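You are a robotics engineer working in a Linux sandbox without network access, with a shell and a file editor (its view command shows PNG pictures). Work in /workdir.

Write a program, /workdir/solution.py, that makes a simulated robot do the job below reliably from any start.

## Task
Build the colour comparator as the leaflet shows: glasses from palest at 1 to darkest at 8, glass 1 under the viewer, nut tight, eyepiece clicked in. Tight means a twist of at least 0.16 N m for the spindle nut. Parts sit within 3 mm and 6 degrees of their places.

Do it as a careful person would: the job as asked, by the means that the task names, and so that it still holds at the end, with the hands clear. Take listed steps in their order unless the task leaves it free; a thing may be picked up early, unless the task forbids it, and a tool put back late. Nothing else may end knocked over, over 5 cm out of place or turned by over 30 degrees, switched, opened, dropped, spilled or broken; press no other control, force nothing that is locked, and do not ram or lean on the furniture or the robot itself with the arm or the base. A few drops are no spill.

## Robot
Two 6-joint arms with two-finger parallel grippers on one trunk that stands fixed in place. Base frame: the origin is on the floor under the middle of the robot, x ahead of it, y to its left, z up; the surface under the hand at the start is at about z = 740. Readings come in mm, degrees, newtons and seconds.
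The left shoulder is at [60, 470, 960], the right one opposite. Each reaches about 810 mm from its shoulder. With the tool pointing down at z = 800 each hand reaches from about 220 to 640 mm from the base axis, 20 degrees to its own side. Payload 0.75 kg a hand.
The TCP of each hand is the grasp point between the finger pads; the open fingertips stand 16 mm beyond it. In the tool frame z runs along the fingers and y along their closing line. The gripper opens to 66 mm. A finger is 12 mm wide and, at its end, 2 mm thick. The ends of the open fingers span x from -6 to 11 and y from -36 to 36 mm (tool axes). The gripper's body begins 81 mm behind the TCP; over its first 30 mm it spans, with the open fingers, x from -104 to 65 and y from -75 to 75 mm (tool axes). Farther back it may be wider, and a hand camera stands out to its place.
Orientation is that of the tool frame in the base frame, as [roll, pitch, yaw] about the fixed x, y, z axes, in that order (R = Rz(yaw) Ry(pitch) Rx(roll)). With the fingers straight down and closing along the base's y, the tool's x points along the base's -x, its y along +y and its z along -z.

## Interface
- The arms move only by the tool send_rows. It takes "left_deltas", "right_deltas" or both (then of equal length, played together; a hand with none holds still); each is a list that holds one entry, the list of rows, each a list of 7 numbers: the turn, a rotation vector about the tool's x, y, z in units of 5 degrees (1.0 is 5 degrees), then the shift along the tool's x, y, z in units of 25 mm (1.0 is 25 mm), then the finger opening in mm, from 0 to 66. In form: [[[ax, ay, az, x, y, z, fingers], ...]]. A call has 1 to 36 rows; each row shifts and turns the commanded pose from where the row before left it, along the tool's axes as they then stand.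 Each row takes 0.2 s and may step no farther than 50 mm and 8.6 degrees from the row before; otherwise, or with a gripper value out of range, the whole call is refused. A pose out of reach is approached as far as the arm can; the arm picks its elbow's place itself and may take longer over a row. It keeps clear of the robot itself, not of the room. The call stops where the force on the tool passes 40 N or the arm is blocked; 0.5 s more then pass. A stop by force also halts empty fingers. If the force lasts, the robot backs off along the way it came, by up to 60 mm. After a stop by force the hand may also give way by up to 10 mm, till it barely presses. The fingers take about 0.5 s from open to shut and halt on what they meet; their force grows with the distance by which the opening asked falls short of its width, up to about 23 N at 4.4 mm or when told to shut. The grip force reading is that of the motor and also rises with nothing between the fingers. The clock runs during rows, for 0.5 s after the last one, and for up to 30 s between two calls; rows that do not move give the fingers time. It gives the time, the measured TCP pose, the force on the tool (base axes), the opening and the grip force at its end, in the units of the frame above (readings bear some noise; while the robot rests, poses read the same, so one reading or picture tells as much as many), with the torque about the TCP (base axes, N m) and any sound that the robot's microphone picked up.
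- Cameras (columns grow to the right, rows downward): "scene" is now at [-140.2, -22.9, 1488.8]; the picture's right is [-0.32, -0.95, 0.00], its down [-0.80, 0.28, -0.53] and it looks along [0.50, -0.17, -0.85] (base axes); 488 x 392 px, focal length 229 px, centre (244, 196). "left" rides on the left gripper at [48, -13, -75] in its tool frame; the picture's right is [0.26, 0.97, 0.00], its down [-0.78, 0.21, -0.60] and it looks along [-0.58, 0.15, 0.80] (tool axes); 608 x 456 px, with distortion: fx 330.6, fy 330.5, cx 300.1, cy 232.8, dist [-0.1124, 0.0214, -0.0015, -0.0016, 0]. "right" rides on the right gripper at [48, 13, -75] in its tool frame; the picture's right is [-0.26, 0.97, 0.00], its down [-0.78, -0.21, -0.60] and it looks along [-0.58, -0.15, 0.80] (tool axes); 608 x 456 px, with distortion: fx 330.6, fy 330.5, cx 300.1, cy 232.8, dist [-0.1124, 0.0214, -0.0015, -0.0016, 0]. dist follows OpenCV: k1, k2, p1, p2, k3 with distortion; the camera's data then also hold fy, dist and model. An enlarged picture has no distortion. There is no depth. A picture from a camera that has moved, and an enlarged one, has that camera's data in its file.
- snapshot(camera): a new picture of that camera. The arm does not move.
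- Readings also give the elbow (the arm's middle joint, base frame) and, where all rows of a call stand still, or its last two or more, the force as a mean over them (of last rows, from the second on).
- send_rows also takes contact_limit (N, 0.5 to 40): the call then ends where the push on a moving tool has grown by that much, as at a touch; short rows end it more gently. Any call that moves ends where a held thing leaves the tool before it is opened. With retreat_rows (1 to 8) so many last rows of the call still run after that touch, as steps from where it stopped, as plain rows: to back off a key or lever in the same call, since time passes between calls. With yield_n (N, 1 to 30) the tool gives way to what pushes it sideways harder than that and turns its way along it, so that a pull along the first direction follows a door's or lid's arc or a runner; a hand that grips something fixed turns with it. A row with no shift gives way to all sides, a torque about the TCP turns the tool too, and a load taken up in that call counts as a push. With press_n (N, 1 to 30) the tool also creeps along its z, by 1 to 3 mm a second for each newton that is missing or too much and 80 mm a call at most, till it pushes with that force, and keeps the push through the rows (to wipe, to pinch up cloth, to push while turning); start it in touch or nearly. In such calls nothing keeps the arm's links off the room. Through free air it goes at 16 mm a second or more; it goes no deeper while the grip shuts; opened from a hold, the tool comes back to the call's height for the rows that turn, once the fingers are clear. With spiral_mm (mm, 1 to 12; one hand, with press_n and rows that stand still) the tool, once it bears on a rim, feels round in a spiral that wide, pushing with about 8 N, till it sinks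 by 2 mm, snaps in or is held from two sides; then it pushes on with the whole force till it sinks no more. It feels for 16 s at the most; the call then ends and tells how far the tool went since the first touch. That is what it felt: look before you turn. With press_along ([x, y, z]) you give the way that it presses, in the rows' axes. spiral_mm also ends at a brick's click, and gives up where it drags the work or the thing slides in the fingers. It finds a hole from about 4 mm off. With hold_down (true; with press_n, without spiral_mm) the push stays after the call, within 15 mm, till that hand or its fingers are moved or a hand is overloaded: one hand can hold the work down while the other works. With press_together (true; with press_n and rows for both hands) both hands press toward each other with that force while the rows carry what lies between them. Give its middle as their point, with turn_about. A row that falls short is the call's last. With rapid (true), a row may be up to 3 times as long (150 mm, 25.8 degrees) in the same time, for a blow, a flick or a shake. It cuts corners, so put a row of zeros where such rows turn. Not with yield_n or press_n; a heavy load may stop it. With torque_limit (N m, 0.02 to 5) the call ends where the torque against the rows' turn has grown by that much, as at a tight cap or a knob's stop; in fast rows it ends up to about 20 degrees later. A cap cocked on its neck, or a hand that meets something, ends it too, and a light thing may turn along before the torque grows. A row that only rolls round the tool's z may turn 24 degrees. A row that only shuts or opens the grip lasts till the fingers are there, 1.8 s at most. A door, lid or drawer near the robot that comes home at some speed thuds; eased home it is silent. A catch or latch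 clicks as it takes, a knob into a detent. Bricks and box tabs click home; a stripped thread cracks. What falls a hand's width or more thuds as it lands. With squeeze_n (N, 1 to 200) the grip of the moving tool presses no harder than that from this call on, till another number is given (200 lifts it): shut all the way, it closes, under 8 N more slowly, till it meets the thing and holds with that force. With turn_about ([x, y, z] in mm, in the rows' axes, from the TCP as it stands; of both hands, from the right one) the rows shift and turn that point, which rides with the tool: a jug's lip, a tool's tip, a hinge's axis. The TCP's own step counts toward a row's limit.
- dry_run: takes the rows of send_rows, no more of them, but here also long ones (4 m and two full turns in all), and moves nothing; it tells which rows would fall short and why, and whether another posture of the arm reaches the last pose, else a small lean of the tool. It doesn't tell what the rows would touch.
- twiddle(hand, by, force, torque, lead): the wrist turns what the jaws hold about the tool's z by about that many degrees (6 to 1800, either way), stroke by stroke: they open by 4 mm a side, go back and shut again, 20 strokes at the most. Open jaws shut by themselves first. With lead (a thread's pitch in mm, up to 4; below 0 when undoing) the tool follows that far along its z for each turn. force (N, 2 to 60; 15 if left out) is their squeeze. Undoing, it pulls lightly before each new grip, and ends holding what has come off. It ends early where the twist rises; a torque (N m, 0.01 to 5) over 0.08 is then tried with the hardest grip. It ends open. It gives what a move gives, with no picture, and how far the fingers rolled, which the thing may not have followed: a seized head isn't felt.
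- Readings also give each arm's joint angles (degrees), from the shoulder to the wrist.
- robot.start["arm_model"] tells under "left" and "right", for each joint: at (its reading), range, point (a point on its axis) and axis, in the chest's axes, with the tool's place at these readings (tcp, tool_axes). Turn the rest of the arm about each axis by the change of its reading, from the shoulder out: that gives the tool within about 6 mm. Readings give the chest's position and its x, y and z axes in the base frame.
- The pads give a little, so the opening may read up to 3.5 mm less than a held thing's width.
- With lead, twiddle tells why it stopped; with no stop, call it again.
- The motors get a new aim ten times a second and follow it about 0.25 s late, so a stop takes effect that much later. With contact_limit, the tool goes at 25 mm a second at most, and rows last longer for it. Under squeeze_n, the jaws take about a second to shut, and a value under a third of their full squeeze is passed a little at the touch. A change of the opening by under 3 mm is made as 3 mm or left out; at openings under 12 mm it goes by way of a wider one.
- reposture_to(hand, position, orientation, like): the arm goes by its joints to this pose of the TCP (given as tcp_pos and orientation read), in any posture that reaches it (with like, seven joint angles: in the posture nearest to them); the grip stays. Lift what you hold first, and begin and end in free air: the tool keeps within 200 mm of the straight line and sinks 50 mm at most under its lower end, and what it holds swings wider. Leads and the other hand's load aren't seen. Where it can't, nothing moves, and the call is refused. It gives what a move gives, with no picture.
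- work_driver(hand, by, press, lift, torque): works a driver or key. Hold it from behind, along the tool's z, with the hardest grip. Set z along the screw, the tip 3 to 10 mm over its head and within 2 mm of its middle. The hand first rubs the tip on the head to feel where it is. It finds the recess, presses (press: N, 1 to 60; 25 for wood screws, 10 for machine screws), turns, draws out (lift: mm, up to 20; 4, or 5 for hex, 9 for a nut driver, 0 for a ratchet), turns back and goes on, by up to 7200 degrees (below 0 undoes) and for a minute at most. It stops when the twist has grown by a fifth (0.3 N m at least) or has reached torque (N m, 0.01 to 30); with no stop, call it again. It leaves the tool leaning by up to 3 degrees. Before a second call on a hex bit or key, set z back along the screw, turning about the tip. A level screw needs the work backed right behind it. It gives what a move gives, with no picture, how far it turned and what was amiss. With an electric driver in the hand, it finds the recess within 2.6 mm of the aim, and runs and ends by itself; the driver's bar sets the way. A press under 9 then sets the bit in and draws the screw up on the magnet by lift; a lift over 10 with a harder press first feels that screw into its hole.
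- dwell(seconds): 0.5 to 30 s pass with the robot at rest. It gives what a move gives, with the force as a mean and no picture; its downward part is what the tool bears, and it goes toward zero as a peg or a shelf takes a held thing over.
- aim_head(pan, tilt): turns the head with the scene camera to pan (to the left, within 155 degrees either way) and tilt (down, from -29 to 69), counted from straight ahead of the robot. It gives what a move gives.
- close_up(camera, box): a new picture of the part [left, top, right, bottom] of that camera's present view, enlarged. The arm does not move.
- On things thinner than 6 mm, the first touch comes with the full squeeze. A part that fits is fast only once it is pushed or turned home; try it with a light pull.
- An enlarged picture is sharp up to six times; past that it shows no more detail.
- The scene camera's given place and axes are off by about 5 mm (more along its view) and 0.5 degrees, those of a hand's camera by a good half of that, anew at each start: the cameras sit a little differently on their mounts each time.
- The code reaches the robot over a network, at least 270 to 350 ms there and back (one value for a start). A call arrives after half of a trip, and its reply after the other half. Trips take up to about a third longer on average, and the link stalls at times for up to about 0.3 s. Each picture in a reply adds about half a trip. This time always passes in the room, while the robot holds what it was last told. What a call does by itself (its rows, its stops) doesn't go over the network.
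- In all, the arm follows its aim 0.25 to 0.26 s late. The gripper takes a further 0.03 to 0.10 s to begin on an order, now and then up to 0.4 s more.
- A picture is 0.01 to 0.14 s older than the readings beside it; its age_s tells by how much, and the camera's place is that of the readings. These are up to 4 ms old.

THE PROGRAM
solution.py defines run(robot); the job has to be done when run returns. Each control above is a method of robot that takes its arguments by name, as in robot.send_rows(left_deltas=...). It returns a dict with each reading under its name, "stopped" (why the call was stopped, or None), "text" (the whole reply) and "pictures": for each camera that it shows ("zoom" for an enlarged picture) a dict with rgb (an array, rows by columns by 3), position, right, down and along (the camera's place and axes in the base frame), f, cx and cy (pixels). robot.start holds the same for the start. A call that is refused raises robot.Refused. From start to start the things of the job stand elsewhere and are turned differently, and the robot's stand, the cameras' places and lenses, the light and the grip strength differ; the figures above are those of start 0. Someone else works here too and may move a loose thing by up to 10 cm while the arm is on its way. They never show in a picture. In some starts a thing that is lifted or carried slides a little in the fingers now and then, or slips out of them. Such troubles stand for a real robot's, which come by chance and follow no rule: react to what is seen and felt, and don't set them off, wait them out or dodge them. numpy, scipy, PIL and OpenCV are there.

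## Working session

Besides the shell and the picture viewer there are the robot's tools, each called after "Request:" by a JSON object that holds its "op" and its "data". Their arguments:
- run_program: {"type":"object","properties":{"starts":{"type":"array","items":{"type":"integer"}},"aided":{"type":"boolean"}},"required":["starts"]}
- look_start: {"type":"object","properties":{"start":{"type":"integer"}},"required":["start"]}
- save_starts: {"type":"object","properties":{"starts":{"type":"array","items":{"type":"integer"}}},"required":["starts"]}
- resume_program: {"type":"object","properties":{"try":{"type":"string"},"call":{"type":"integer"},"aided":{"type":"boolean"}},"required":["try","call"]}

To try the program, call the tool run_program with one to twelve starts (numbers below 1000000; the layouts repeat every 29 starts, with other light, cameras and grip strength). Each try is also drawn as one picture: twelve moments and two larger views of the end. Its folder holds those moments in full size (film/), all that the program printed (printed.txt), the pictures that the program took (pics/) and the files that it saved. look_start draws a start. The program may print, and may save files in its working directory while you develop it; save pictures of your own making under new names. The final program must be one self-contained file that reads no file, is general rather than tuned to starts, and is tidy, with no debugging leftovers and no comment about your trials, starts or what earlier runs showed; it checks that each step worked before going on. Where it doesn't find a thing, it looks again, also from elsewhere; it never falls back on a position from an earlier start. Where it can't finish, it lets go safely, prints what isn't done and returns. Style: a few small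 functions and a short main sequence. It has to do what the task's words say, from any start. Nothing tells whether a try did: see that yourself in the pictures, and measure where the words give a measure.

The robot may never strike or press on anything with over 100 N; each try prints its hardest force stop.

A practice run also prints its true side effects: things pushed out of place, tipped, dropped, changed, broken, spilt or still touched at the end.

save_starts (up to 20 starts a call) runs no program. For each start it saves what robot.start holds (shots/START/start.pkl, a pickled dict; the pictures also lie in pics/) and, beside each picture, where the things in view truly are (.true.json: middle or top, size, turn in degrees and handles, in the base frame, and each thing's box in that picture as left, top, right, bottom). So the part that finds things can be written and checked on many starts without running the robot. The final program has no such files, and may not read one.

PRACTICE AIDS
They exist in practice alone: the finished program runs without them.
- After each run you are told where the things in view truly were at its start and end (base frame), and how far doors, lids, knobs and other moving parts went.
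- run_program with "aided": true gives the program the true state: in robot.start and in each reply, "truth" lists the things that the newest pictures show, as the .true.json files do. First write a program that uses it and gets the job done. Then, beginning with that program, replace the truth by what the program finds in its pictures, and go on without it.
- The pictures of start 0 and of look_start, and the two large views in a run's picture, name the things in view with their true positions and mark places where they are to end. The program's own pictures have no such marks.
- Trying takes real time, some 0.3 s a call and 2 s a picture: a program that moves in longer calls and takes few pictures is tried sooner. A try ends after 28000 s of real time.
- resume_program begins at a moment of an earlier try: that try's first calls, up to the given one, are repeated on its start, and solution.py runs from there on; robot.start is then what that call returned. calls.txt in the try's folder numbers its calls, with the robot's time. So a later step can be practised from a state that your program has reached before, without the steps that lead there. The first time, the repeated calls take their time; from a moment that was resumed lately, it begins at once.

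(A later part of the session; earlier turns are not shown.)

Request:
{"op": "resume_program", "data": {"try": "runs/028_start0", "call": 216, "aided": true}}

```text
start 0: the program ran to its end; ended at 575 s after 87 calls; force stops 0; side effects: none; picture: runs/030_start0/film.png
truly, at the start (base frame, mm): comparator base middle [475.0, -150.0, 792.0], turned -91.0 degrees; daylight filter middle [561.0, -309.0, 746.0], turned -147.0 degrees; colour wheel middle [576.0, 189.0, 750.0], turned -11.0 degrees; white glass standard middle [420.0, 84.0, 747.0], turned -101.0 degrees; cream glass standard middle [395.0, 131.0, 747.0], turned 144.0 degrees; yellow glass standard middle [347.0, 207.0, 747.0], turned 98.0 degrees; gold glass standard middle [548.0, 89.0, 747.0], turned -7.0 degrees; orange glass standard middle [311.0, 265.0, 747.0], turned -155.0 degrees; red glass standard middle [423.0, 31.0, 747.0], turned 32.0 degrees; brown glass standard middle [340.0, -21.0, 747.0], turned -164.0 degrees; black glass standard middle [413.0, 264.0, 747.0], turned -106.0 degrees; wheel cover middle [515.0, -495.0, 748.0], turned 86.0 degrees; sample cell middle [319.0, -115.0, 777.0], turned 134.0 degrees; light shield middle [533.0, -390.0, 775.0], turned 163.0 degrees; prism viewer middle [358.0, -400.0, 753.0], turned 91.0 degrees; spindle nut middle [350.0, -236.0, 748.0], turned -151.0 degrees
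truly, at the end (base frame, mm): comparator base middle [475.0, -150.0, 792.0], turned -91.0 degrees; colour wheel middle [476.0, -111.0, 795.0], turned -92.0 degrees; white glass standard middle [420.0, 84.0, 747.0], turned -101.0 degrees; cream glass standard middle [395.0, 131.0, 747.0], turned 144.0 degrees; yellow glass standard middle [347.0, 207.0, 747.0], turned 98.0 degrees; gold glass standard middle [548.0, 89.0, 747.0], turned -7.0 degrees; orange glass standard middle [311.0, 265.0, 747.0], turned -155.0 degrees; red glass standard middle [423.0, 31.0, 747.0], turned 32.0 degrees; brown glass standard middle [340.0, -21.0, 747.0], turned -164.0 degrees; black glass standard middle [413.0, 264.0, 747.0], turned -106.0 degrees; wheel cover middle [475.0, -110.0, 812.0], turned 105.0 degrees; sample cell middle [474.0, -201.0, 800.0], turned -120.0 degrees; light shield middle [475.0, -201.0, 810.0], turned 164.0 degrees; prism viewer middle [475.0, -191.0, 848.0], turned -91.0 degrees; spindle nut middle [475.0, -110.0, 828.0], turned -24.0 degrees; eyepiece middle [398.0, -523.0, 754.0], turned -110.0 degrees
EXCEPTION line 62, in best_hand
    hands = place @ (self.part.spins if spins is None else spins) @ grasp
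            ~~~~~~^~~~~~~~~~~~~~~~~~~~~~~~~~~~~~~~~~~~~~~~~~~~~~~
ValueError: matmul: Input operand 0 does not have enough dimensions (has 0, gufunc core with signature (n?,k),(k,m?)->(n?,m?) requires 1)
```

```bash
cd /workdir && cut -c1-170 runs/030_start0/out.txt | head -150
```

```text
  route cell right 0 cost 0.0 + 0.0 None
  fit001 cell     share 0.83 n 177 inn [-0.3 -0.6  1.4  0.4  0.1 -0. ] sd [4.4 4.7 2.3 0.8 0.8 3.1] 0.1s
     lower 33.5 [ 0.8  -0.63 -0.44  1.35 -0.8  -0.16] [ 7.4 11.1 -2.8]
     lower 23.5 [ 0.93  0.71  0.43  1.39 -0.67 -0.2 ] [-0.6 -2.1  4.3]
     lower 8 [ 0.29  0.75  1.12  0.76 -0.24  0.  ] [-0.6 -1.6  2.5]
     lower 3 [-1.02 -0.39 -1.97  0.13  0.26  0.05] [-5.1 -5.4  2.3]
     lower 0.3 [-0.72 -1.25 -1.13 -0.07  0.19  0.07] [-3.  -4.2  2.9]
  width 32.0 err [ 0.33  0.03 -1.08  0.1  -0.13  0.08]
  fit002 cell     share 0.83 n 161 inn [ 0.1  0.5  0.9  0.2 -0.1 -0. ] sd [2.  0.7 1.  0.6 1.5 1.5] 0.2s
  hold [ 0.43  0.37 -1.99 -0.08  0.02  0.11]
  put cost 2.409245559720219e-05 [ 33.  36.  79.  -0.  64. -72.]
  fit003 cell     share 0.89 n 161 inn [ 0.1 -0.1  0.  -0.1 -0.1  0. ] sd [0.9 1.9 1.  1.5 0.7 1.5] 0.3s
  fit004 base     share 0.87 n 170 inn [-1.4  0.1 -1.5 -0.1  0.2  0. ] sd [3.5 3.4 1.8 0.5 0.5 3. ] 0.4s
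     lower 12 [-0.62 -0.76 -0.02  0.37 -0.39 -0.13] [13.4  8.  -1.9]
     lower 8 [-0.39 -0.12  1.51  0.63 -0.64 -0.1 ] [0.  0.2 2.5]
     lower 5 [-1.28 -0.34  0.7   0.36 -0.27  0.12] [-8.8 -5.1  2.1]
     lower 2.5 [ 0.71 -0.62  0.41  0.25 -0.69  0.24] [-2.5 -2.8  2.7]
     lower 0.5 [-0.22 -0.57 -1.75  0.18 -0.21 -0.13] [-5.2 -3.6  1.4]
     lower -2 [-0.22 -0.26  0.65  0.18 -0.21 -0.14] [-6.  -4.7  3.2]
     lower 2 [-0.04  0.15  6.46  0.3  -0.29 -0.13] [-3.2 -2.2 13.6]
     lower 0 [ 0.24  0.68  8.47  0.42 -0.46  0.07] [-6.  -2.7 17.7]
     lower -1.5 [ 0.1   0.92 -0.6   0.06 -0.01  0.13] [-15.   -9.7  10.1]
   truth cell [475.0, -201.0, 801.0] yaw -120.0 tilt 1 [763.0, 839.0]
     lower -4 [ 0.11  1.03  1.92 -0.03 -0.03  0.13] [-15.4  -8.3  11.5]
     lower -7 [ 0.23  1.14  4.83 -0.13 -0.05  0.13] [-17.6  -9.5  17.7]
   truth cell [475.0, -201.0, 801.0] yaw -120.0 tilt 1 [763.0, 839.0]
   truth cell [474.0, -202.0, 800.0] yaw -119.0 tilt 0 [763.0, 838.0]
  fit005 cell     share 0.92 n 149 inn [-0.3 -0.9 -2.  -0.2 -0.1  0. ] sd [1.5 1.5 1.5 2.  2.  3. ] 0.4s
  seen 0.9194630872483222 [-0.3  -0.87 -2.03 -0.15 -0.07  0.  ]
CHECKPOINT cell call 246
  route shield right 0 cost 0.0 + 2.0 None
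  fit006 shield   share 0.69 n 204 inn [ 0.9  0.9 -1.5 -0.1  0.2  0. ] sd [4.3 4.2 1.7 0.7 0.7 3.1] 0.1s
     lower 35.400000000000006 [ 0.14 -1.66  0.3   0.32 -1.21  0.13] [1.3 0.4 4.1]
     lower 25.400000000000006 [-0.55  0.27  0.06  0.55 -0.62  0.07] [-6.9  0.   2.9]
     lower 8 [ 0.8   0.58  0.97  0.51 -0.4   0.18] [-1.6  0.3  4.4]
     lower 3 [ 1.3   0.04  1.21  0.46 -0.36 -0.19] [2.5 0.6 4.3]
     lower 0.3 [-0.4  -0.18  0.22  0.36 -0.01 -0.16] [ 2.2 -0.4  3.7]
  width 39.8 err [-1.   -0.21 -0.7   0.32  0.27 -0.16]
  fit007 shield   share 0.68 n 197 inn [ 0.1 -0.4 -0.6 -0.3  0.3  0. ] sd [1.6 1.1 1.  0.9 1.3 1.5] 0.2s
  hold [-1.51 -0.36 -0.11  0.59 -0.3  -0.18]
  put cost 2.000256609521605 [33. 36. 79.  0. 65. 62.]
  fit008 shield   share 0.65 n 197 inn [ 0. -0. -0.  0.  0.  0.] sd [1.6 1.1 1.  0.9 1.3 1.5] 0.4s
  fit009 base     share 0.96 n 76 inn [-0.3 -0.8  0.1  0.   0.2 -0.2] sd [3.4 3.3 1.5 0.5 0.5 3. ] 0.4s
     lower 12 [ 0.38 -0.21 -0.64  0.09 -0.65  0.04] [15.3  9.2 -1.8]
     lower 8 [ 0.24  0.41  1.98  0.29 -0.91  0.07] [1.6 0.5 4.2]
     lower 5 [ 0.12  0.2   1.65  0.16 -0.56  0.09] [-5.1 -2.8  1.3]
     lower 2.5 [ 0.84 -0.26  1.31 -0.17 -0.57 -0.28] [-3.6 -1.7  2.4]
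     lower 0.5 [ 0.23  0.01  1.97 -0.15 -0.34 -0.08] [-0.9  0.1  2.9]
     lower -2 [ 0.69  0.44  1.19 -0.15 -0.34 -0.05] [1.5 0.5 5.1]
     lower 2 [-0.52  0.34 -0.24 -0.11  0.1   0.  ] [-3.4 -2.1  3.7]
     lower 0 [ 0.17  0.7   0.11 -0.13 -0.13 -0.08] [-5.7 -2.7  4.4]
     lower -1.5 [ 0.27  0.72  1.63 -0.19 -0.21  0.02] [-2.3 -0.7  6.3]
   truth cell [474.0, -201.0, 800.0] yaw -120.0 tilt 0 [763.0, 838.0]
   truth shield [475.0, -201.0, 810.0] yaw 164.0 tilt 0 [775.0, 845.0]
   truth cell [474.0, -201.0, 800.0] yaw -120.0 tilt 0 [763.0, 838.0]
   truth shield [475.0, -201.0, 810.0] yaw 164.0 tilt 0 [775.0, 845.0]
  fit010 shield   share 0.67 n 182 inn [ 0.1  0.7 -0.4  0.3 -0.  -0. ] sd [1.5 1.5 1.5 2.  2.  3. ] 0.5s
  seen 0.6703296703296703 [ 0.06  0.74 -0.37  0.34 -0.04 -0.  ]
CHECKPOINT shield call 275
  route viewer right 0 cost 0.1 + 0.0 None
  fit011 viewer   share 0.90 n 124 inn [ 1.3 -0.2 -0.8 -0.6  0.   1.1] sd [5.  4.1 1.5 0.4 0.5 3.1] 0.0s
     lower 33.0 [-0.23  0.58 -0.19  0.38 -0.55 -0.14] [1.4 1.1 5.5]
     lower 23.0 [-0.38 -0.16 -0.45  0.28 -0.21  0.03] [-2.1 -0.4  3.8]
     lower 8 [-1.73 -0.71 -0.57  0.06  0.45 -0.09] [-5.8 -1.8  4.7]
     lower 3 [ 0.31 -0.09 -1.04  0.18 -0.05 -0.15] [-5.3 -0.9  5.1]
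     lower 0.3 [ 0.61  0.07  0.79  0.19 -0.14 -0.14] [-3.6 -1.5  4.9]
  width 51.8 err [ 1.09 -0.11  1.    0.28 -0.24 -0.04]
  fit012 viewer   share 0.93 n 125 inn [-0.3 -0.2  0.4 -0.2 -0.3 -0. ] sd [0.4 1.3 1.  1.5 0.6 1.5] 0.2s
  hold [ 0.13  0.35  0.57 -0.01  0.5  -0.04]
  put cost 0.29542907483142145 [ 34.  35.  76.  -0.  69. 124.]
  fit013 viewer   share 0.94 n 125 inn [-0.  -0.1 -0.  -0.1  0.1  0.1] sd [0.4 1.3 1.  1.5 0.6 1.5] 0.4s
  fit014 base     share 1.00 n 25 inn [ 0.4  0.1  0.1  0.  -0.  -0. ] sd [3.9 3.6 2.4 0.5 0.6 3. ] 0.4s
     lower 12 [-0.43 -0.08 -2.82 -0.27 -0.57 -0.1 ] [15.5  9.9 -3.2]
     lower 8 [-0.05  0.36  0.91 -0.18 -0.77 -0.09] [2.1 0.3 1.1]
     lower 5 [-0.7   1.1   2.01  0.15 -0.4  -0.08] [-10.3  -6.2  -1.4]
     lower 2.5 [ 0.91  0.48  0.7  -0.17 -0.56  0.04] [-10.3  -6.7  -1.6]
     lower 0.5 [-0.68  0.31 -0.08 -0.31  0.05 -0.06] [-10.   -6.   -0.6]
     lower -2 [ 0.15 -0.75  0.78 -0.62 -0.01  0.04] [-7.1 -3.7  0.5]
     lower 2 [ 0.42 -0.42  0.69 -0.7   0.1   0.07] [-1.5 -1.8  3.2]
     lower 0 [ 0.71  0.29  2.49 -0.6   0.09  0.07] [-0.8 -0.4  5. ]
     lower -1.5 [ 0.27  0.36  1.63 -0.47  0.38 -0.02] [-10.3  -7.1   4. ]
   truth shield [475.0, -201.0, 810.0] yaw 164.0 tilt 0 [775.0, 845.0]
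   truth viewer [475.0, -191.0, 848.0] yaw -91.0 tilt 1 [834.0, 862.0]
   truth shield [475.0, -201.0, 810.0] yaw 164.0 tilt 0 [775.0, 845.0]
   truth viewer [475.0, -191.0, 848.0] yaw -91.0 tilt 0 [835.0, 861.0]
  fit015 viewer   share 0.94 n 125 inn [-0.3  1.2 -0.1  0.7  0.1 -0.1] sd [1.5 1.5 1.5 2.  2.  3. ] 0.5s
  seen 0.936 [-0.31  1.2  -0.09  0.67  0.09 -0.06]
CHECKPOINT viewer call 303
Traceback (most recent call last):
  File "/workdir/dev2.py", line 41, in run
    try: f(rec)
         ~^^^^^
  File "solution.py", line 17, in run
    w,S=fetch(robot,Ws,'eyepiece',v,seat,(0,12,-12,-24,24,-36,-48)); w.insert(v,S,10.6); tr(robot.last,'eyepiece','viewer')
        ~~~~~^^^^^^^^^^^^^^^^^^^^^^^^^^^^^^^^^^^^^^^^^^^^^^^^^^^^^^
  File "/workdir/devmount.py", line 16, in fetch
    w,hand,stage=route(Ws,room,{k:c for k,c in ends.items() if c<np.inf})
                 ~~~~~^^^^^^^^^^^^^^^^^^^^^^^^^^^^^^^^^^^^^^^^^^^^^^^^^^^
  File "/workdir/src/70_job.py", line 19, in route
    picks, onward = options(part.pose), {key: (cost, None) for key, cost in ends.items()}
                    ~~~~~~~^^^^^^^^^^^
  File "/workdir/src/70_job.py", line 16, in options
    found = {key: room.best_hand(key[0].arm, place, grasp_of(part, key[1])) for key in itertools.product(workers, LEANS)}
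                  ~~~~~~~~~~~~~~^^^^^^^^^^^^^^^^^^^^^^^^^^^^^^^^^^^^^^^^^^^
  File "/workdir/src/50_plan.py", line 62, in best_hand
    hands = place @ (self.part.spins if spins is None else spins) @ grasp
            ~~~~~~^~~~~~~~~~~~~~~~~~~~~~~~~~~~~~~~~~~~~~~~~~~~~~~
ValueError: matmul: Input operand 0 does not have enough dimensions (has 0, gufunc core with signature (n?,k),(k,m?)->(n?,m?) requires 1)
```

View /workdir/runs/030_start0/film.png

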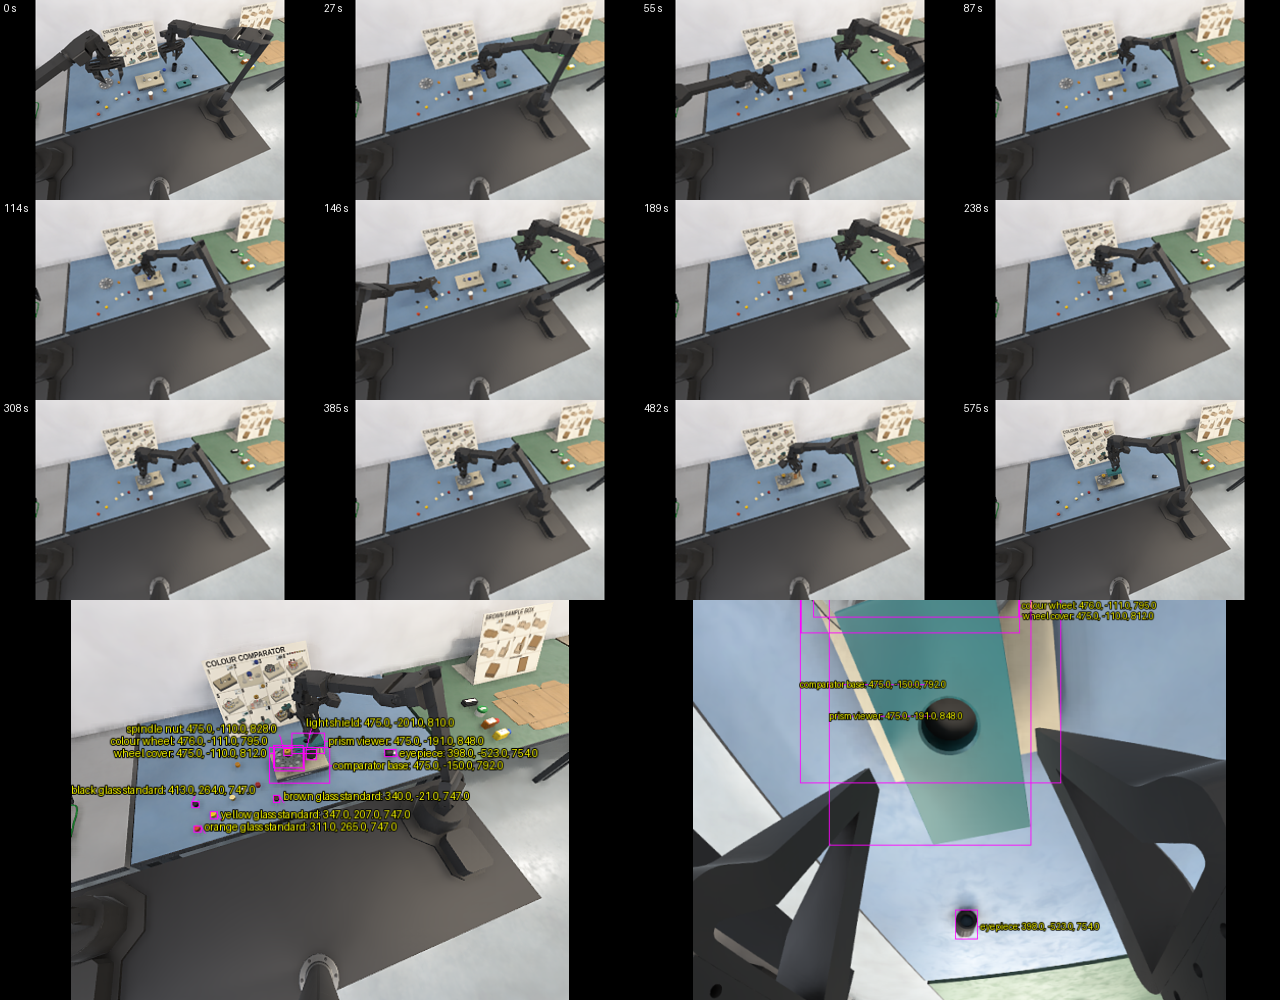

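```bash
cd /workdir
cat an_s.py an_l.py; cat runs/017_start0/solution.py; cat runs/008_start0/solution.py | head -60; ls runs | tail -40 | tr '\n' ' '
```

```text
from geo import *
def mosaic(D,Z=5):
    cs=[c for c in D['calls'] if c['note']=='survey']; full=cs[0]['reply']['pictures']['scene']
    H,W=full['rgb'].shape[:2]; M=np.zeros((H*Z,W*Z,3),np.uint8)
    for c in cs[1:]:
        p=c['reply']['pictures']['zoom']; k=full['f']*Z/p['f']
        A=np.array([[k,0,full['cx']*Z-.5-k*(p['cx']-.5)],[0,k,full['cy']*Z-.5-k*(p['cy']-.5)]])
        cv2.warpAffine(p['rgb'],A,(W*Z,H*Z),M,cv2.INTER_LINEAR,cv2.BORDER_TRANSPARENT)
    return dict(full,rgb=M,f=full['f']*Z,cx=full['cx']*Z,cy=full['cy']*Z)
if __name__=='__main__':
    out=[]
    for s in (4,10,7):
        D=pickle.load(open(f'runs/008_start{s}/log.pkl','rb')); p=mosaic(D); print(p['f']/5)
        out.append(p['rgb'][640:1200,250:2165,::-1])
    cv2.imwrite('tmp/m.png',np.vstack(out))
    print([round(pickle.load(open(f'shots/{s}/start.pkl','rb'))['pictures']['scene']['f']) for s in range(20)])
    print([round(pickle.load(open(f'shots/{s}/start.pkl','rb'))['pictures']['left']['f']) for s in range(20)])
import json,glob,numpy as np,cv2
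S={'L':np.array([60,470]),'R':np.array([60,-470])}
ims=[]
col=dict(white=(255,255,255),cream=(200,240,255),yellow=(0,255,255),gold=(0,190,230),orange=(0,130,255),red=(0,0,220),brown=(30,60,110),black=(0,0,0))
def layout(s):
    th={}
    for f in glob.glob(f'shots/{s}/pics/*.true.json'):
        for x in json.load(open(f))['things']: th[x['name']]=x
    return th
if __name__=='__main__':
  for s in range(20):
    th=layout(s); k=.36
    im=np.full((int(560*k),int(1300*k),3),150,np.uint8)
    P=lambda p:(int((650-p[1])*k),int((760-p[0])*k))
    for h in S:
        for r in (590,660): cv2.circle(im,P(S[h]),int(r*k),(110,110,110) if r>600 else (0,110,0),1)
    for n,x in th.items():
        c=np.array(x['centre'][:2]); a=np.radians(x['yaw']); R=np.array([[np.cos(a),-np.sin(a)],[np.sin(a),np.cos(a)]])
        if n in('comparator base','prism viewer'):
            pts=[P(c+R@(np.array(x['size'][:2])/2*v)) for v in ((1,1),(1,-1),(-1,-1),(-1,1))]
            cv2.polylines(im,[np.array(pts)],True,(0,0,0) if 'base' in n else (160,160,0),1)
            if 'base' in n:
                cv2.circle(im,P(c+R@[-40,0]),int(58*k),(0,0,0),1); cv2.circle(im,P(c+R@[88,0]),2,(0,0,255),-1)
        elif 'glass' in n: cv2.circle(im,P(c),4,col[n.split()[0]],-1)
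        elif x['size'][0]<130:
            cv2.circle(im,P(c),int(x['size'][0]/2*k),(255,0,0),1); cv2.putText(im,n.split()[-1][:2],P(c),0,.35,(0,0,0))
    cv2.putText(im,str(s),(3,15),0,.5,(0,0,0)); cv2.rectangle(im,(0,0),im.shape[1::-1],(0,0,0)); ims.append(im)
    far={n.split()[0] if 'glass' in n else n.split()[-1]:int(min(np.linalg.norm(np.array(x['centre'][:2])-S[h]) for h in S)) for n,x in th.items()}
    print(s,{n:r for n,r in far.items() if r>590})
  cv2.imwrite('tmp/m.png',np.vstack([np.hstack(ims[i:i+4]) for i in range(0,20,4)]))
import sys; sys.path.insert(0,'/workdir')
from dev2 import *
def run(robot):
    robot=Rec(robot); trace_fits(log=log)
    parts=make_parts(); truth_parts(0,parts); base=parts['base']
    arms={s:Arm(robot,s) for s in('left','right')}; eyes={s:Eye(robot,arms[s]) for s in arms}
    for s in arms:
        a=arms[s]; a.move(pose(DOWN,[330,a.shoulder[1],1000]))
    for s in ('right','left'):
        a,e=arms[s],eyes[s]; e.find_fingertips(); e.attend(base,variances(5,5,1,.2,.2,2))
        sg=1 if s=='left' else -1
        c=base.pose[:3,3]; bearing=np.degrees(np.arctan2(*(c-a.shoulder)[1::-1]))
        for spin,lean,back,h in [(0,25,110,150),(70,0,120,160),(-70,0,120,160),(150,-10,120,170),(20,45,80,130)]:
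            if s=='left': back+=90
            T=at(*c,bearing)@at(-back,0,h,spin)@pose(turn_by([0,-lean,0])@DOWN)
            log(s,backward(a.shoulder,T).round(),a.reaches(T))
            a.move(T,rest=2)
            ok=e.observe(e.view(apply(base.pose,base.shape.points))); log(ok,a.offsets,base.pose[:3,3],yaw_of(base.pose))
        if s=='right':
            a.move(pose(turn_by([0,0,0])@turn_by([0,-45,0])@DOWN,[520,-120,1010]))
            a.move(pose(turn_by([0,0,20])@turn_by([0,-35,0])@DOWN,[520,-60,930]),rest=2)
            r=robot.snapshot(camera='right')
            for box in([0,0,304,228],[304,0,608,228],[152,0,456,228],[0,114,304,342],[304,114,608,342]): robot.close_up(camera='right',box=box)
        a.move(pose(DOWN,[330,a.shoulder[1],1000]))
    r=robot.snapshot(camera='scene')
    for t in r['truth']: log(t)
    save_state(robot,(parts,arms,eyes),'cal')
import sys; sys.path.insert(0,'/workdir')
from dev import *
def run(robot):
    R=Log(robot); L=Arm(R,'left'); A=Arm(R,'right'); rng=np.random.default_rng(int(robot.start['left_tcp_pos'][0]*10))
    def both(TL,TR,extra=0):
        a,Ca=L.rows(TL); b,Cb=A.rows(TR); n=max(len(a),len(b))+extra; z=[0,0,0,0,0,0,66]
        R.send_rows(left_deltas=[a+[z]*(n-len(a))],right_deltas=[b+[z]*(n-len(b))]); L.cmd=Ca; A.cmd=Cb
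    try:
        both([down(330,470,1000)],[down(330,-470,1000)])
        R.aim_head(pan=0,tilt=50)
        R.note='survey'
        r=R.snapshot(camera='scene')
        for t in (128,203):
            for l in (50,145,240,335):
                R.close_up(camera='scene',box=[l,t,l+98,t+78])
        base=[t for t in r['truth'] if t['name']=='comparator base'][0]; B=np.array(base['centre'])
        R.note='view'
        for a in (L,A):
            sh=np.array([60,470*(1 if a.h=='left' else -1),960]); n=0; poses=[]
            M=inv(pose(R.start,a.h))[:3,:3]@np.array(R.start['pictures'][a.h]['along'])
            for i in range(4000):
                T=down(rng.uniform(280,570),B[1]+rng.uniform(-250,250),rng.uniform(885,960),rng.uniform(-130,130),rng.uniform(-25,10)*(rng.random()<.6))
                w=T[:3,3]-200*T[:3,2]
                if np.linalg.norm(w-sh)>590 or np.linalg.norm(w-sh)<300: continue
                d=B-(T@[48,0,-75,1])[:3]; dist=np.linalg.norm(d); c=T[:3,:3]@np.array([-.42,0,.907])
                if d@c/dist<np.cos(np.radians(17)) or dist>330: continue
                q=a.k.ik(T,a.k.ik(down(*T[:3,3]),a.q))
                if abs(q[5])>160 or abs(q[3])>80 or q[2]<20: continue
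                poses.append((q[5],T))
                if len(poses)==7: break
            for _,T in sorted(poses,key=lambda t:t[0]):
                a.go(T,T); R.snapshot(camera=a.h)
            if poses:
                R.note='play'; q=a.k.ik(a.cmd,a.q)
                for sg in (1,-1):
                    a.go(a.k.fk(q+sg*np.array([1.5,-2,0,2,2,2])),a.k.fk(q),a.k.fk(q),step=8,turn=1); R.snapshot(camera=a.h)
                R.note='view'
            a.go(down(330,sh[1],1000))
    finally:
        R.save()
006_start1 006_start2 006_start3 006_start4 007_start4 008_start0 008_start1 008_start10 008_start11 008_start2 008_start3 008_start4 008_start5 008_start6 008_start7 008_start8 008_start9 009_start0 010_start0 011_start2 012_start2 013_start2 014_start2 015_start2 016_start2 017_start0 018_start0 019_start0 020_start0 021_start0 022_start0 023_start0 023_start3 024_start0 025_start0 026_start0 027_start0 028_start0 029_start0 030_start0 
```

```bash
cd /workdir && python an_l.py | head -22; cp tmp/m.png tmp/lay.png; python an_s.py
```

```text
0 {'gold': 619}
1 {'base': 598, 'leaflet': 801}
2 {'base': 631, 'wheel': 687, 'white': 619}
3 {'base': 626, 'cream': 619}
4 {'filter': 709, 'cell': 610}
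5 {'cream': 631, 'red': 711, 'shield': 639}
6 {'cream': 596, 'gold': 671, 'brown': 697}
7 {'red': 670, 'black': 687}
8 {'wheel': 693, 'white': 662, 'cream': 632, 'yellow': 637}
9 {'base': 650, 'cover': 616}
10 {'base': 601, 'gold': 700, 'black': 719, 'shield': 696}
11 {'black': 624}
12 {'base': 602, 'cream': 692, 'gold': 620}
13 {'base': 674, 'cell': 621}
14 {'wheel': 593, 'white': 637}
15 {'filter': 704, 'white': 654, 'gold': 658, 'cover': 592}
16 {'base': 624, 'gold': 602}
17 {'base': 658, 'cover': 623}
18 {'base': 619, 'orange': 638}
19 {'wheel': 610, 'red': 680}
236.2
211.0
229.9
[229, 232, 183, 223, 236, 196, 242, 230, 194, 189, 211, 190, 189, 191, 228, 249, 193, 188, 207, 223]
[331, 331, 331, 331, 331, 331, 331, 331, 331, 331, 331, 331, 331, 331, 331, 331, 331, 331, 331, 331]
```

View /workdir/tmp/lay.png

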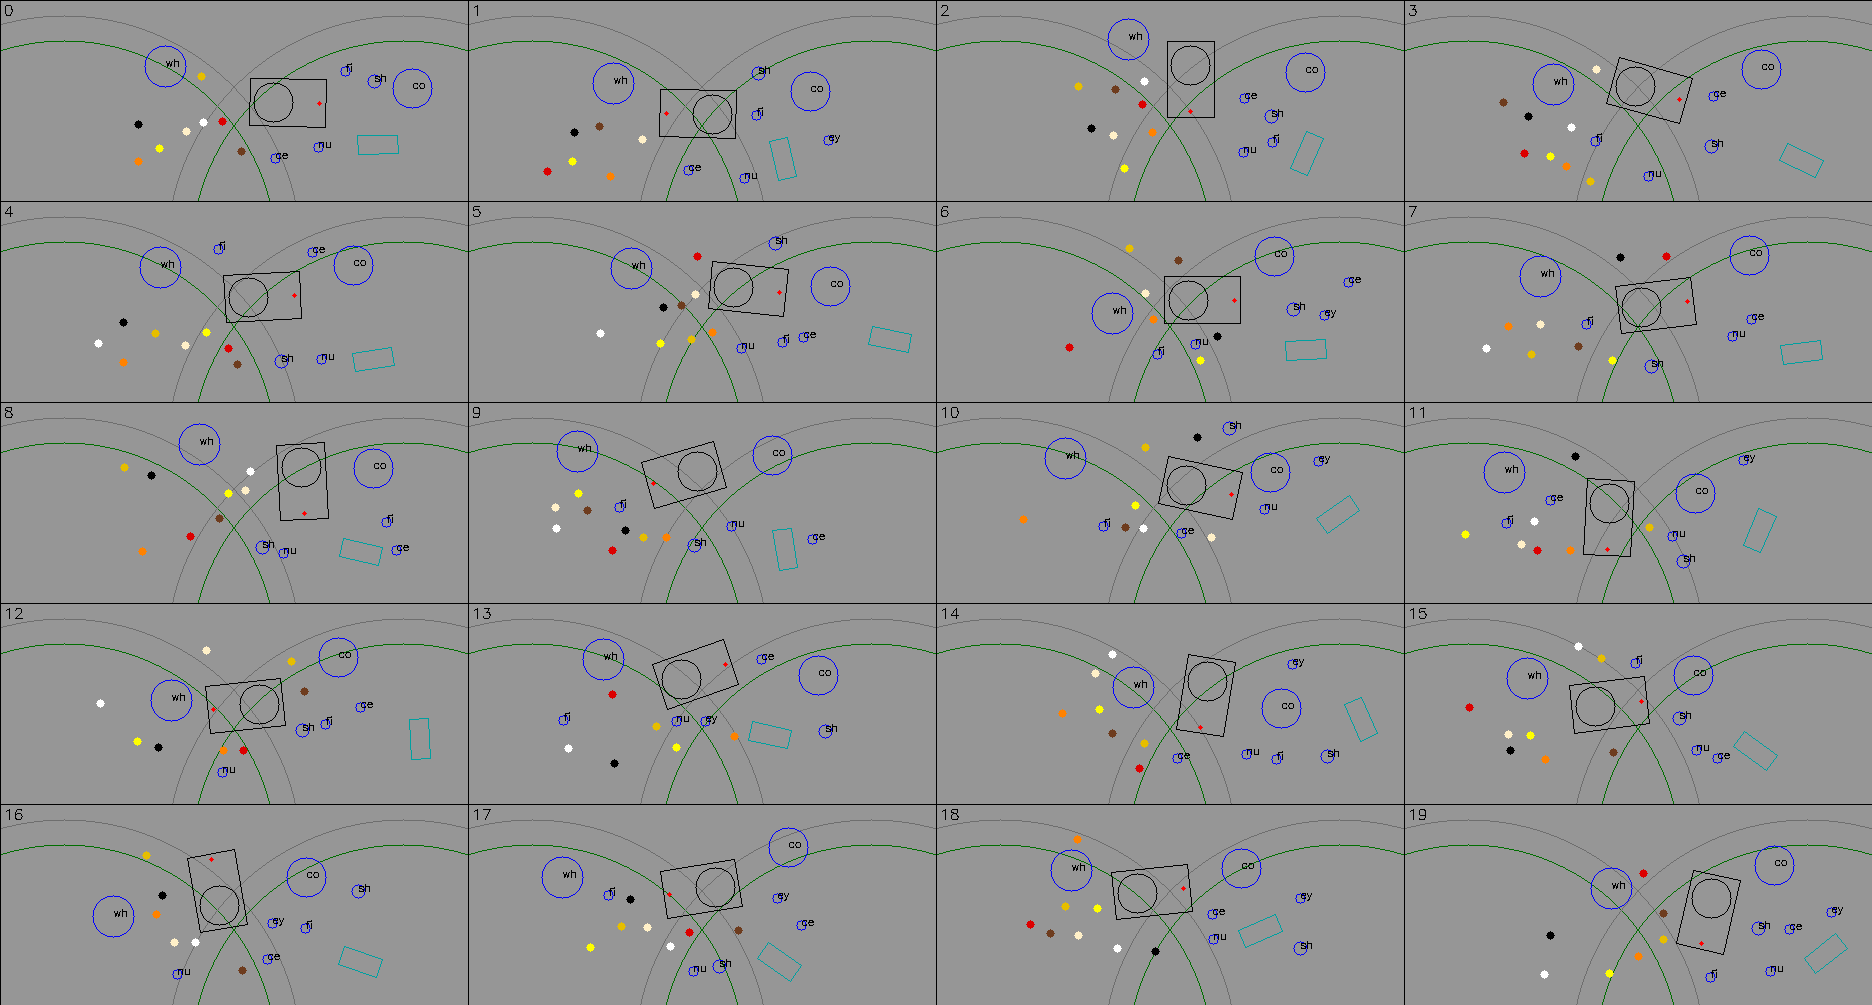

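View /workdir/tmp/m.png

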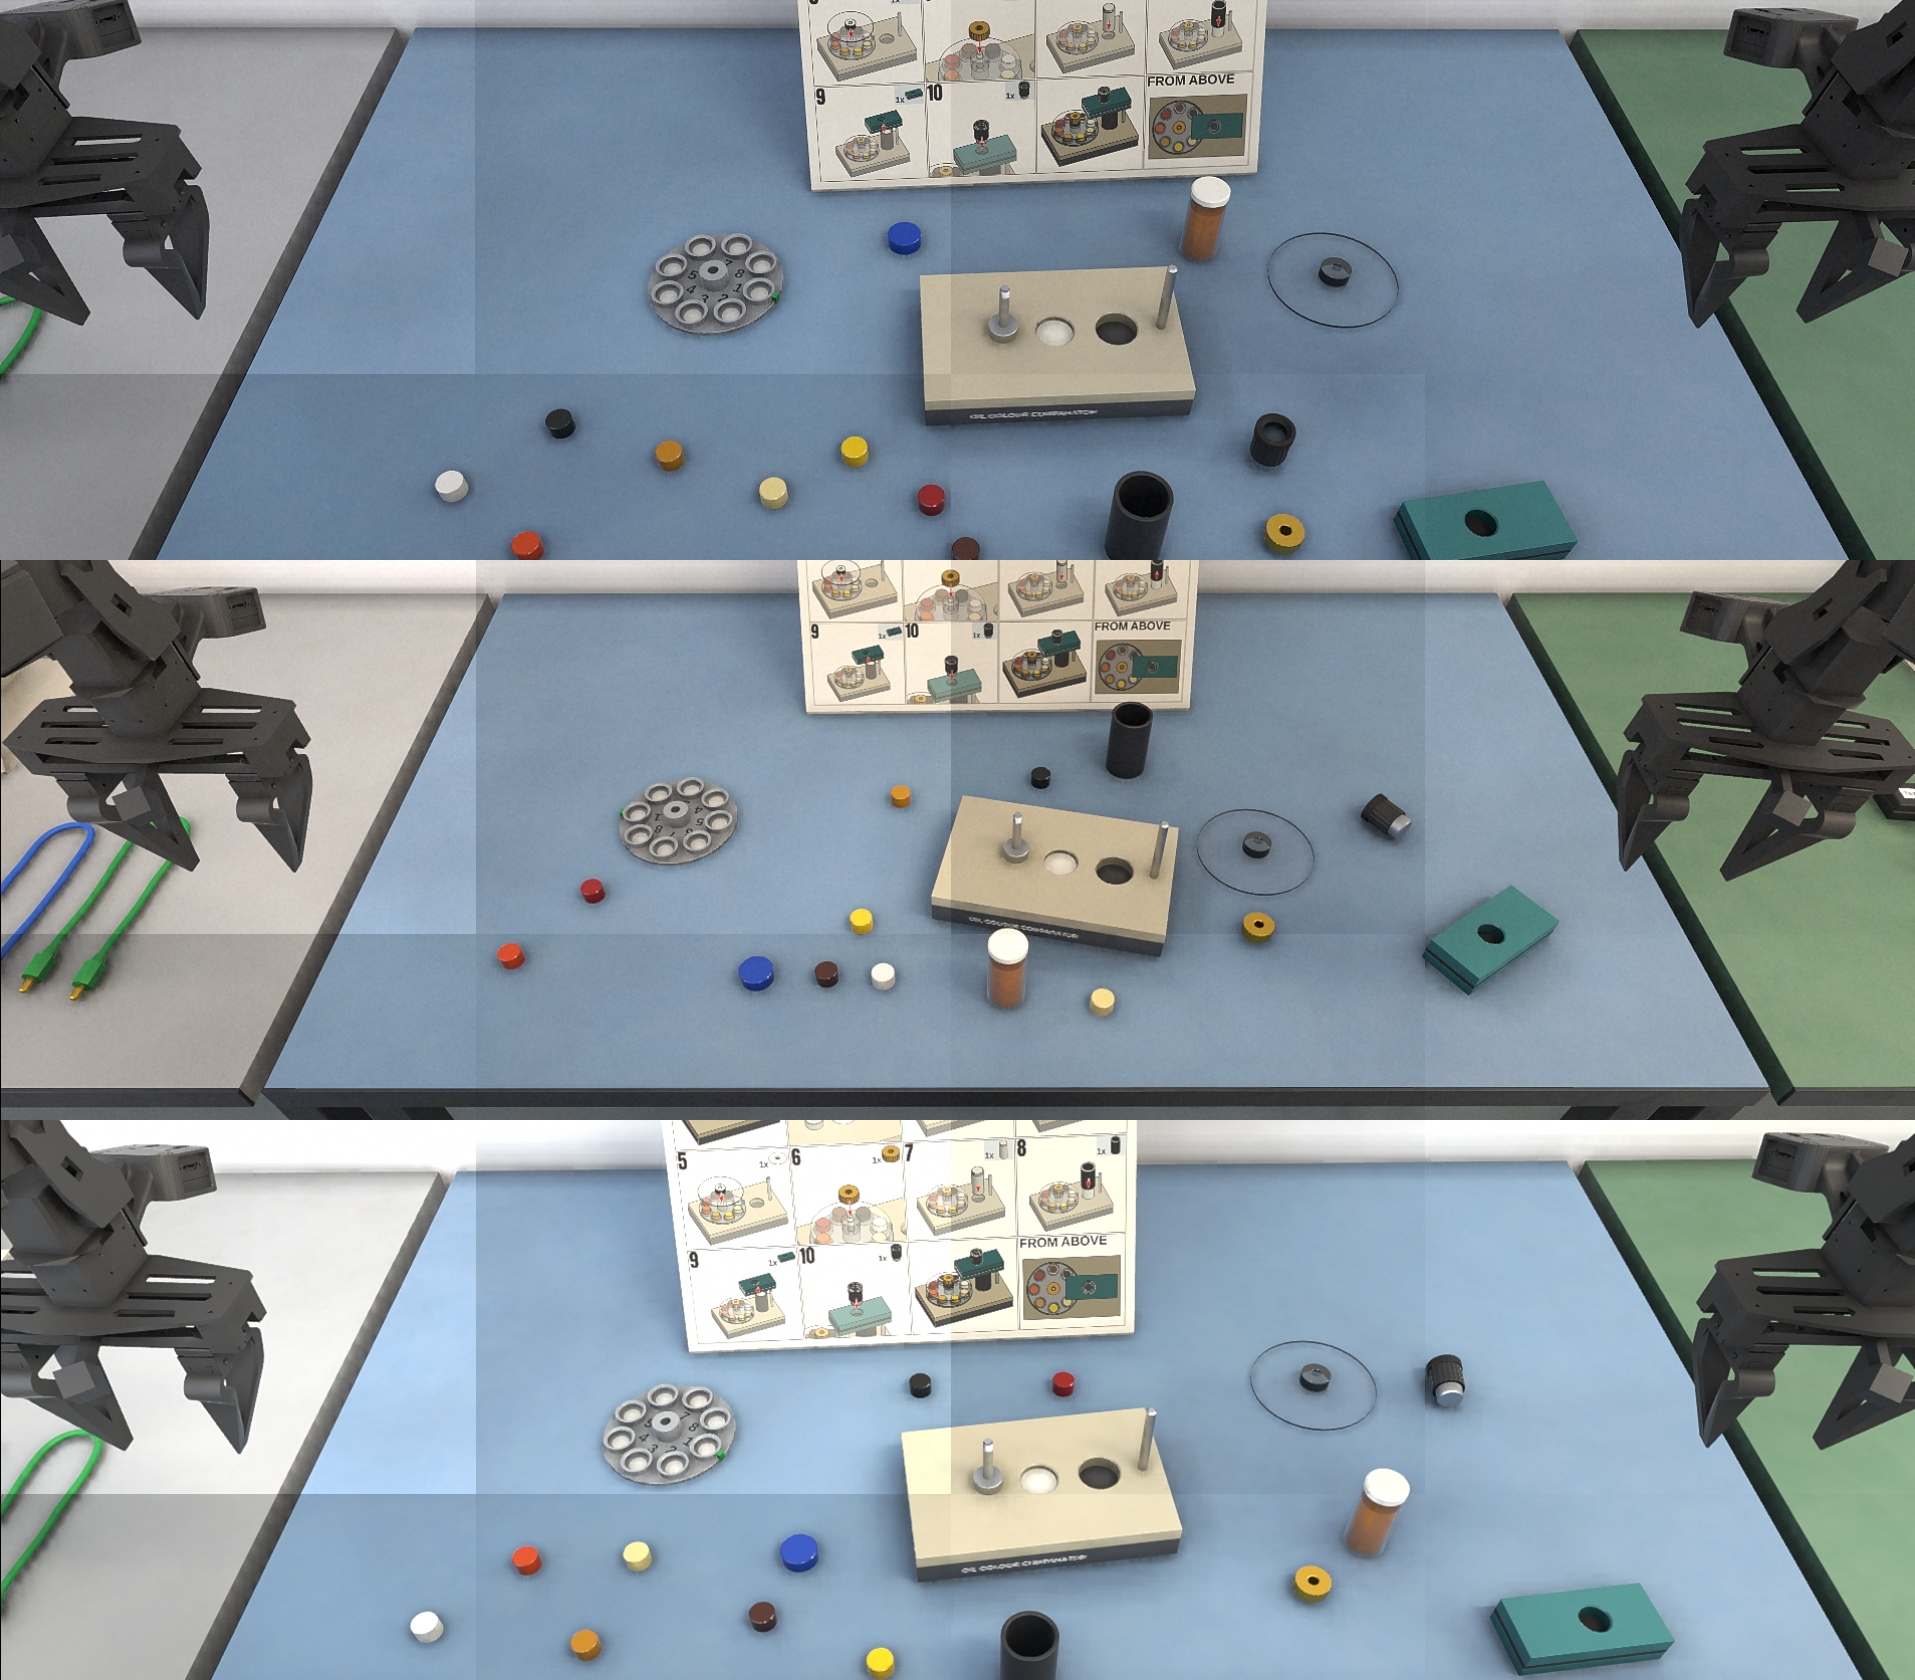

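```bash
cd /workdir && cat runs/026_start0/solution.py runs/028_start0/solution.py; cut -c1-150 runs/028_start0/out.txt | tail -32
```

```text
import sys; sys.path.insert(0,'/workdir')
from devmount import *
@dev
def run(robot):
    W,Ws,parts=setup(robot,'/workdir/runs/022_start0/state_wheel.pkl'); base,wheel=parts['base'],parts['wheel']
    w=W['right']; a=w.arm; park(Ws,w)
    turn=wrap(yaw_of(base.pose)-yaw_of(wheel.pose)); log('turn',turn)
    c,hand=Room(parts,wheel).best_hand(a,wheel.pose,grasp_of(wheel,0)); log(backward(a.shoulder,hand))
    w.pick(wheel,hand); turn=wrap(yaw_of(base.pose)-yaw_of(wheel.pose)); a.roll(-turn); w.release(34,30); tr(robot.last,'wheel')
    w.eye.attend(wheel,variances(1,1,1,.5,.5,3)); w.look(wheel); log('wheel yaw',yaw_of(wheel.pose),yaw_of(base.pose)); tr(robot.last,'wheel')
    save_state(robot,W,'turned')
    p=parts['cover']; seat=at(-40,0,63)
    w,S=fetch(robot,Ws,'cover',base,seat,(0,12,-12,-24,24)); w.insert(base,S,25); tr(robot.last,'cover','wheel'); w.release(34,35); tr(robot.last,'cover','wheel'); seen(w,p,base,seat)
    save_state(robot,W,'cover')
    p=parts['nut']; seat=at(-40,0,84)
    w,S=fetch(robot,Ws,'nut',base,seat,(0,)); w.insert(base,S,4); tr(robot.last,'nut','cover','wheel'); a=w.arm
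    save_state(robot,W,'nut')
    for k in range(3):
        r=robot.twiddle(hand=a.side,by=720,force=15,torque=0.3,lead=1.25); log(r['text'][:900]); a.resync(r); log(gap(a.hand@w.hold,base.pose@S)); tr(r,'nut','cover','wheel')
        robot.snapshot(camera=a.side); tr(robot.last,'nut','cover','wheel')
    a.opening=40; w.release(40,35); robot.snapshot(camera=a.side); tr(robot.last,'nut','cover','wheel')
    save_state(robot,W,'tight')
import sys; sys.path.insert(0,'/workdir')
from devmount import *
@dev
def run(robot):
    W,Ws,parts=setup(robot,'/workdir/runs/026_start0/state_nut.pkl'); base,wheel=parts['base'],parts['wheel']
    w=W['right']; a=w.arm; p=w.held=parts['nut']; robot.n=191; a.resync(robot.start); a.opening=0
    def roll(to,**o):
        aims=np.linspace(a.aim,np.r_[a.aim[:5],to],2+int(abs(to-a.aim[5])/8))[1:]
        r=a.send(list(aims),**o); log('  roll %.1f'%to,r['stopped'],r.get('sound'),a.joints[5].round(1),'F',a.force,'M',r['right_moment'],gap(a.hand@w.hold,base.pose@at(-40,0,88))[:3],a.width,r['right_finger_force'],[(short(t['name']),t['yaw']) for t in r['truth'] if short(t['name']) in ('nut','wheel','cover')]); return r
    r=roll(140,torque_limit=0.08); log(r['text'][-300:])
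    for k in range(6): roll(a.aim[5]+1.5)
    roll(a.joints[5]); a.grip(0,squeeze_n=200)
    for k in range(12): r=roll(a.aim[5]+1.5)
    log(r['text'][-300:])
    roll(a.joints[5])
    w.release(40,35); robot.snapshot(camera=a.side); tr(robot.last,'nut','cover','wheel')
    save_state(robot,W,'tight')
stopped in row 25 (right hand): the torque grew by the amount asked; the commanded pose is now the measured one
  roll 47.3 None None 45.8 F [9.8 8.4 3.5] M [-0.21, 0.34, 0.12] [ -0.59  -0.66 -14.78] 26.7 14.1 [('wheel', -92.0), ('cover', 105.0), ('nut', -14.0)]
  roll 48.8 None None 47.1 F [11.4 10.   3.9] M [-0.18, 0.26, 0.2] [ -0.35  -0.62 -14.97] 26.7 12.9 [('wheel', -92.0), ('cover', 105.0), ('nut', -14.0
  roll 50.3 None None 48.5 F [0.4 0.3 0.6] M [-0.27, 0.17, 0.24] [ -0.72  -0.65 -14.81] 26.7 13.7 [('wheel', -92.0), ('cover', 105.0), ('nut', -14.0)]
  roll 51.8 None None 50.4 F [-6.  -5.1  1. ] M [0.27, -0.2, 0.19] [ -0.73  -0.66 -14.75] 26.7 13.4 [('wheel', -92.0), ('cover', 105.0), ('nut', -15.0
  roll 53.3 None None 51.2 F [ 1.3  0.6 -0.3] M [-0.03, -0.08, 0.27] [ -0.87  -0.65 -14.78] 26.7 14.2 [('wheel', -92.0), ('cover', 105.0), ('nut', -16
  roll 54.8 None None 52.9 F [11.4  8.8  5.2] M [-0.13, 0.27, 0.22] [ -0.77  -0.55 -15.08] 26.9 13.8 [('wheel', -92.0), ('cover', 105.0), ('nut', -16.
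  roll 52.9 None None 52.6 F [ 0.  -1.1  0.5] M [0.06, -0.2, -0.03] [ -0.91  -0.53 -15.  ] 26.9 13.7 [('wheel', -92.0), ('cover', 105.0), ('nut', -16.
  roll 54.4 None None 52.6 F [11.3  7.7  4.1] M [-0.24, 0.33, 0.26] [ -0.87  -0.53 -15.08] 26.7 22.0 [('wheel', -92.0), ('cover', 105.0), ('nut', -16.
  roll 55.9 None None 54.3 F [-6.5 -5.4  0.4] M [0.15, -0.26, 0.21] [ -0.93  -0.56 -14.95] 26.7 22.1 [('wheel', -92.0), ('cover', 105.0), ('nut', -18.
  roll 57.4 None None 55.4 F [-3.4 -3.2 -0.8] M [-0.07, -0.17, 0.33] [ -0.97  -0.51 -14.99] 26.7 22.4 [('wheel', -92.0), ('cover', 105.0), ('nut', -19
  roll 58.9 None None 56.9 F [-8.8 -7.4 -0.2] M [0.16, -0.21, 0.31] [ -1.03  -0.55 -14.96] 26.7 22.3 [('wheel', -92.0), ('cover', 105.0), ('nut', -20.
  roll 60.4 None None 58.3 F [6.8 5.5 2.6] M [-0.2, 0.34, 0.34] [ -0.96  -0.42 -15.09] 26.7 22.4 [('wheel', -92.0), ('cover', 105.0), ('nut', -21.0)]
  roll 61.9 None None 59.9 F [-7.2 -7.  -0.4] M [0.05, -0.18, 0.28] [ -0.99  -0.32 -15.04] 26.7 23.0 [('wheel', -92.0), ('cover', 105.0), ('nut', -22.
  roll 63.4 None None 61.2 F [7.4 5.8 2.4] M [-0.17, 0.05, 0.33] [ -1.2   -0.2  -15.12] 26.7 22.9 [('wheel', -92.0), ('cover', 105.0), ('nut', -23.0)]
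  roll 64.9 None None 62.6 F [6.5 5.3 3.6] M [-0.17, 0.26, 0.25] [ -1.37  -0.11 -15.09] 26.9 23.4 [('wheel', -92.0), ('cover', 105.0), ('nut', -23.0)]
  roll 66.4 None None 64.4 F [-8.  -5.5  0. ] M [0.32, -0.2, 0.28] [ -1.88  -0.22 -15.2 ] 26.9 23.2 [('wheel', -92.0), ('cover', 105.0), ('nut', -24.0
  roll 67.9 None None 65.9 F [9.7 9.  4.2] M [-0.2, 0.15, 0.35] [ -2.04  -0.02 -15.28] 26.9 23.3 [('wheel', -92.0), ('cover', 105.0), ('nut', -24.0)]
  roll 69.4 None None 67.3 F [10.7  9.4  4.9] M [-0.19, 0.16, 0.35] [ -2.25   0.1  -15.39] 26.9 22.9 [('wheel', -92.0), ('cover', 105.0), ('nut', -24.
  roll 70.9 None None 69.2 F [9.8 9.5 5. ] M [-0.2, 0.2, 0.31] [ -2.75   0.81 -15.09] 26.9 23.5 [('wheel', -92.0), ('cover', 105.0), ('nut', -24.0)]
5
right_joint angles: [40.2, 48.1, 0.0, 57.2, 2.1, 76.4, 69.2]
right_elbow: [260.9, -300.1, 1115.8]
right joints allow a turn about the tool's z of: [100.0, -240.0]
chest position: [-0.2, 0.1, 959.9]
chest axes: [[1.0, 0.0, 0.0002], [0.0, 1.0, 0.0], [-0.0002, 0.0, 1.0]]
head pan, tilt: [-18.9, 58.2]
  roll 69.2 None None 69.2 F [-1.7  0.9  2. ] M [0.13, -0.26, -0.1] [ -3.09   1.01 -15.12] 26.7 22.3 [('wheel', -92.0), ('cover', 105.0), ('nut', -24.
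   truth wheel [476.0, -111.0, 795.0] yaw -92.0 tilt 0 [785.0, 804.0]
   truth cover [475.0, -110.0, 812.0] yaw 105.0 tilt 0 [804.0, 820.0]
   truth nut [475.0, -110.0, 828.0] yaw -24.0 tilt 0 [820.0, 835.0]
CHECKPOINT tight call 216
```

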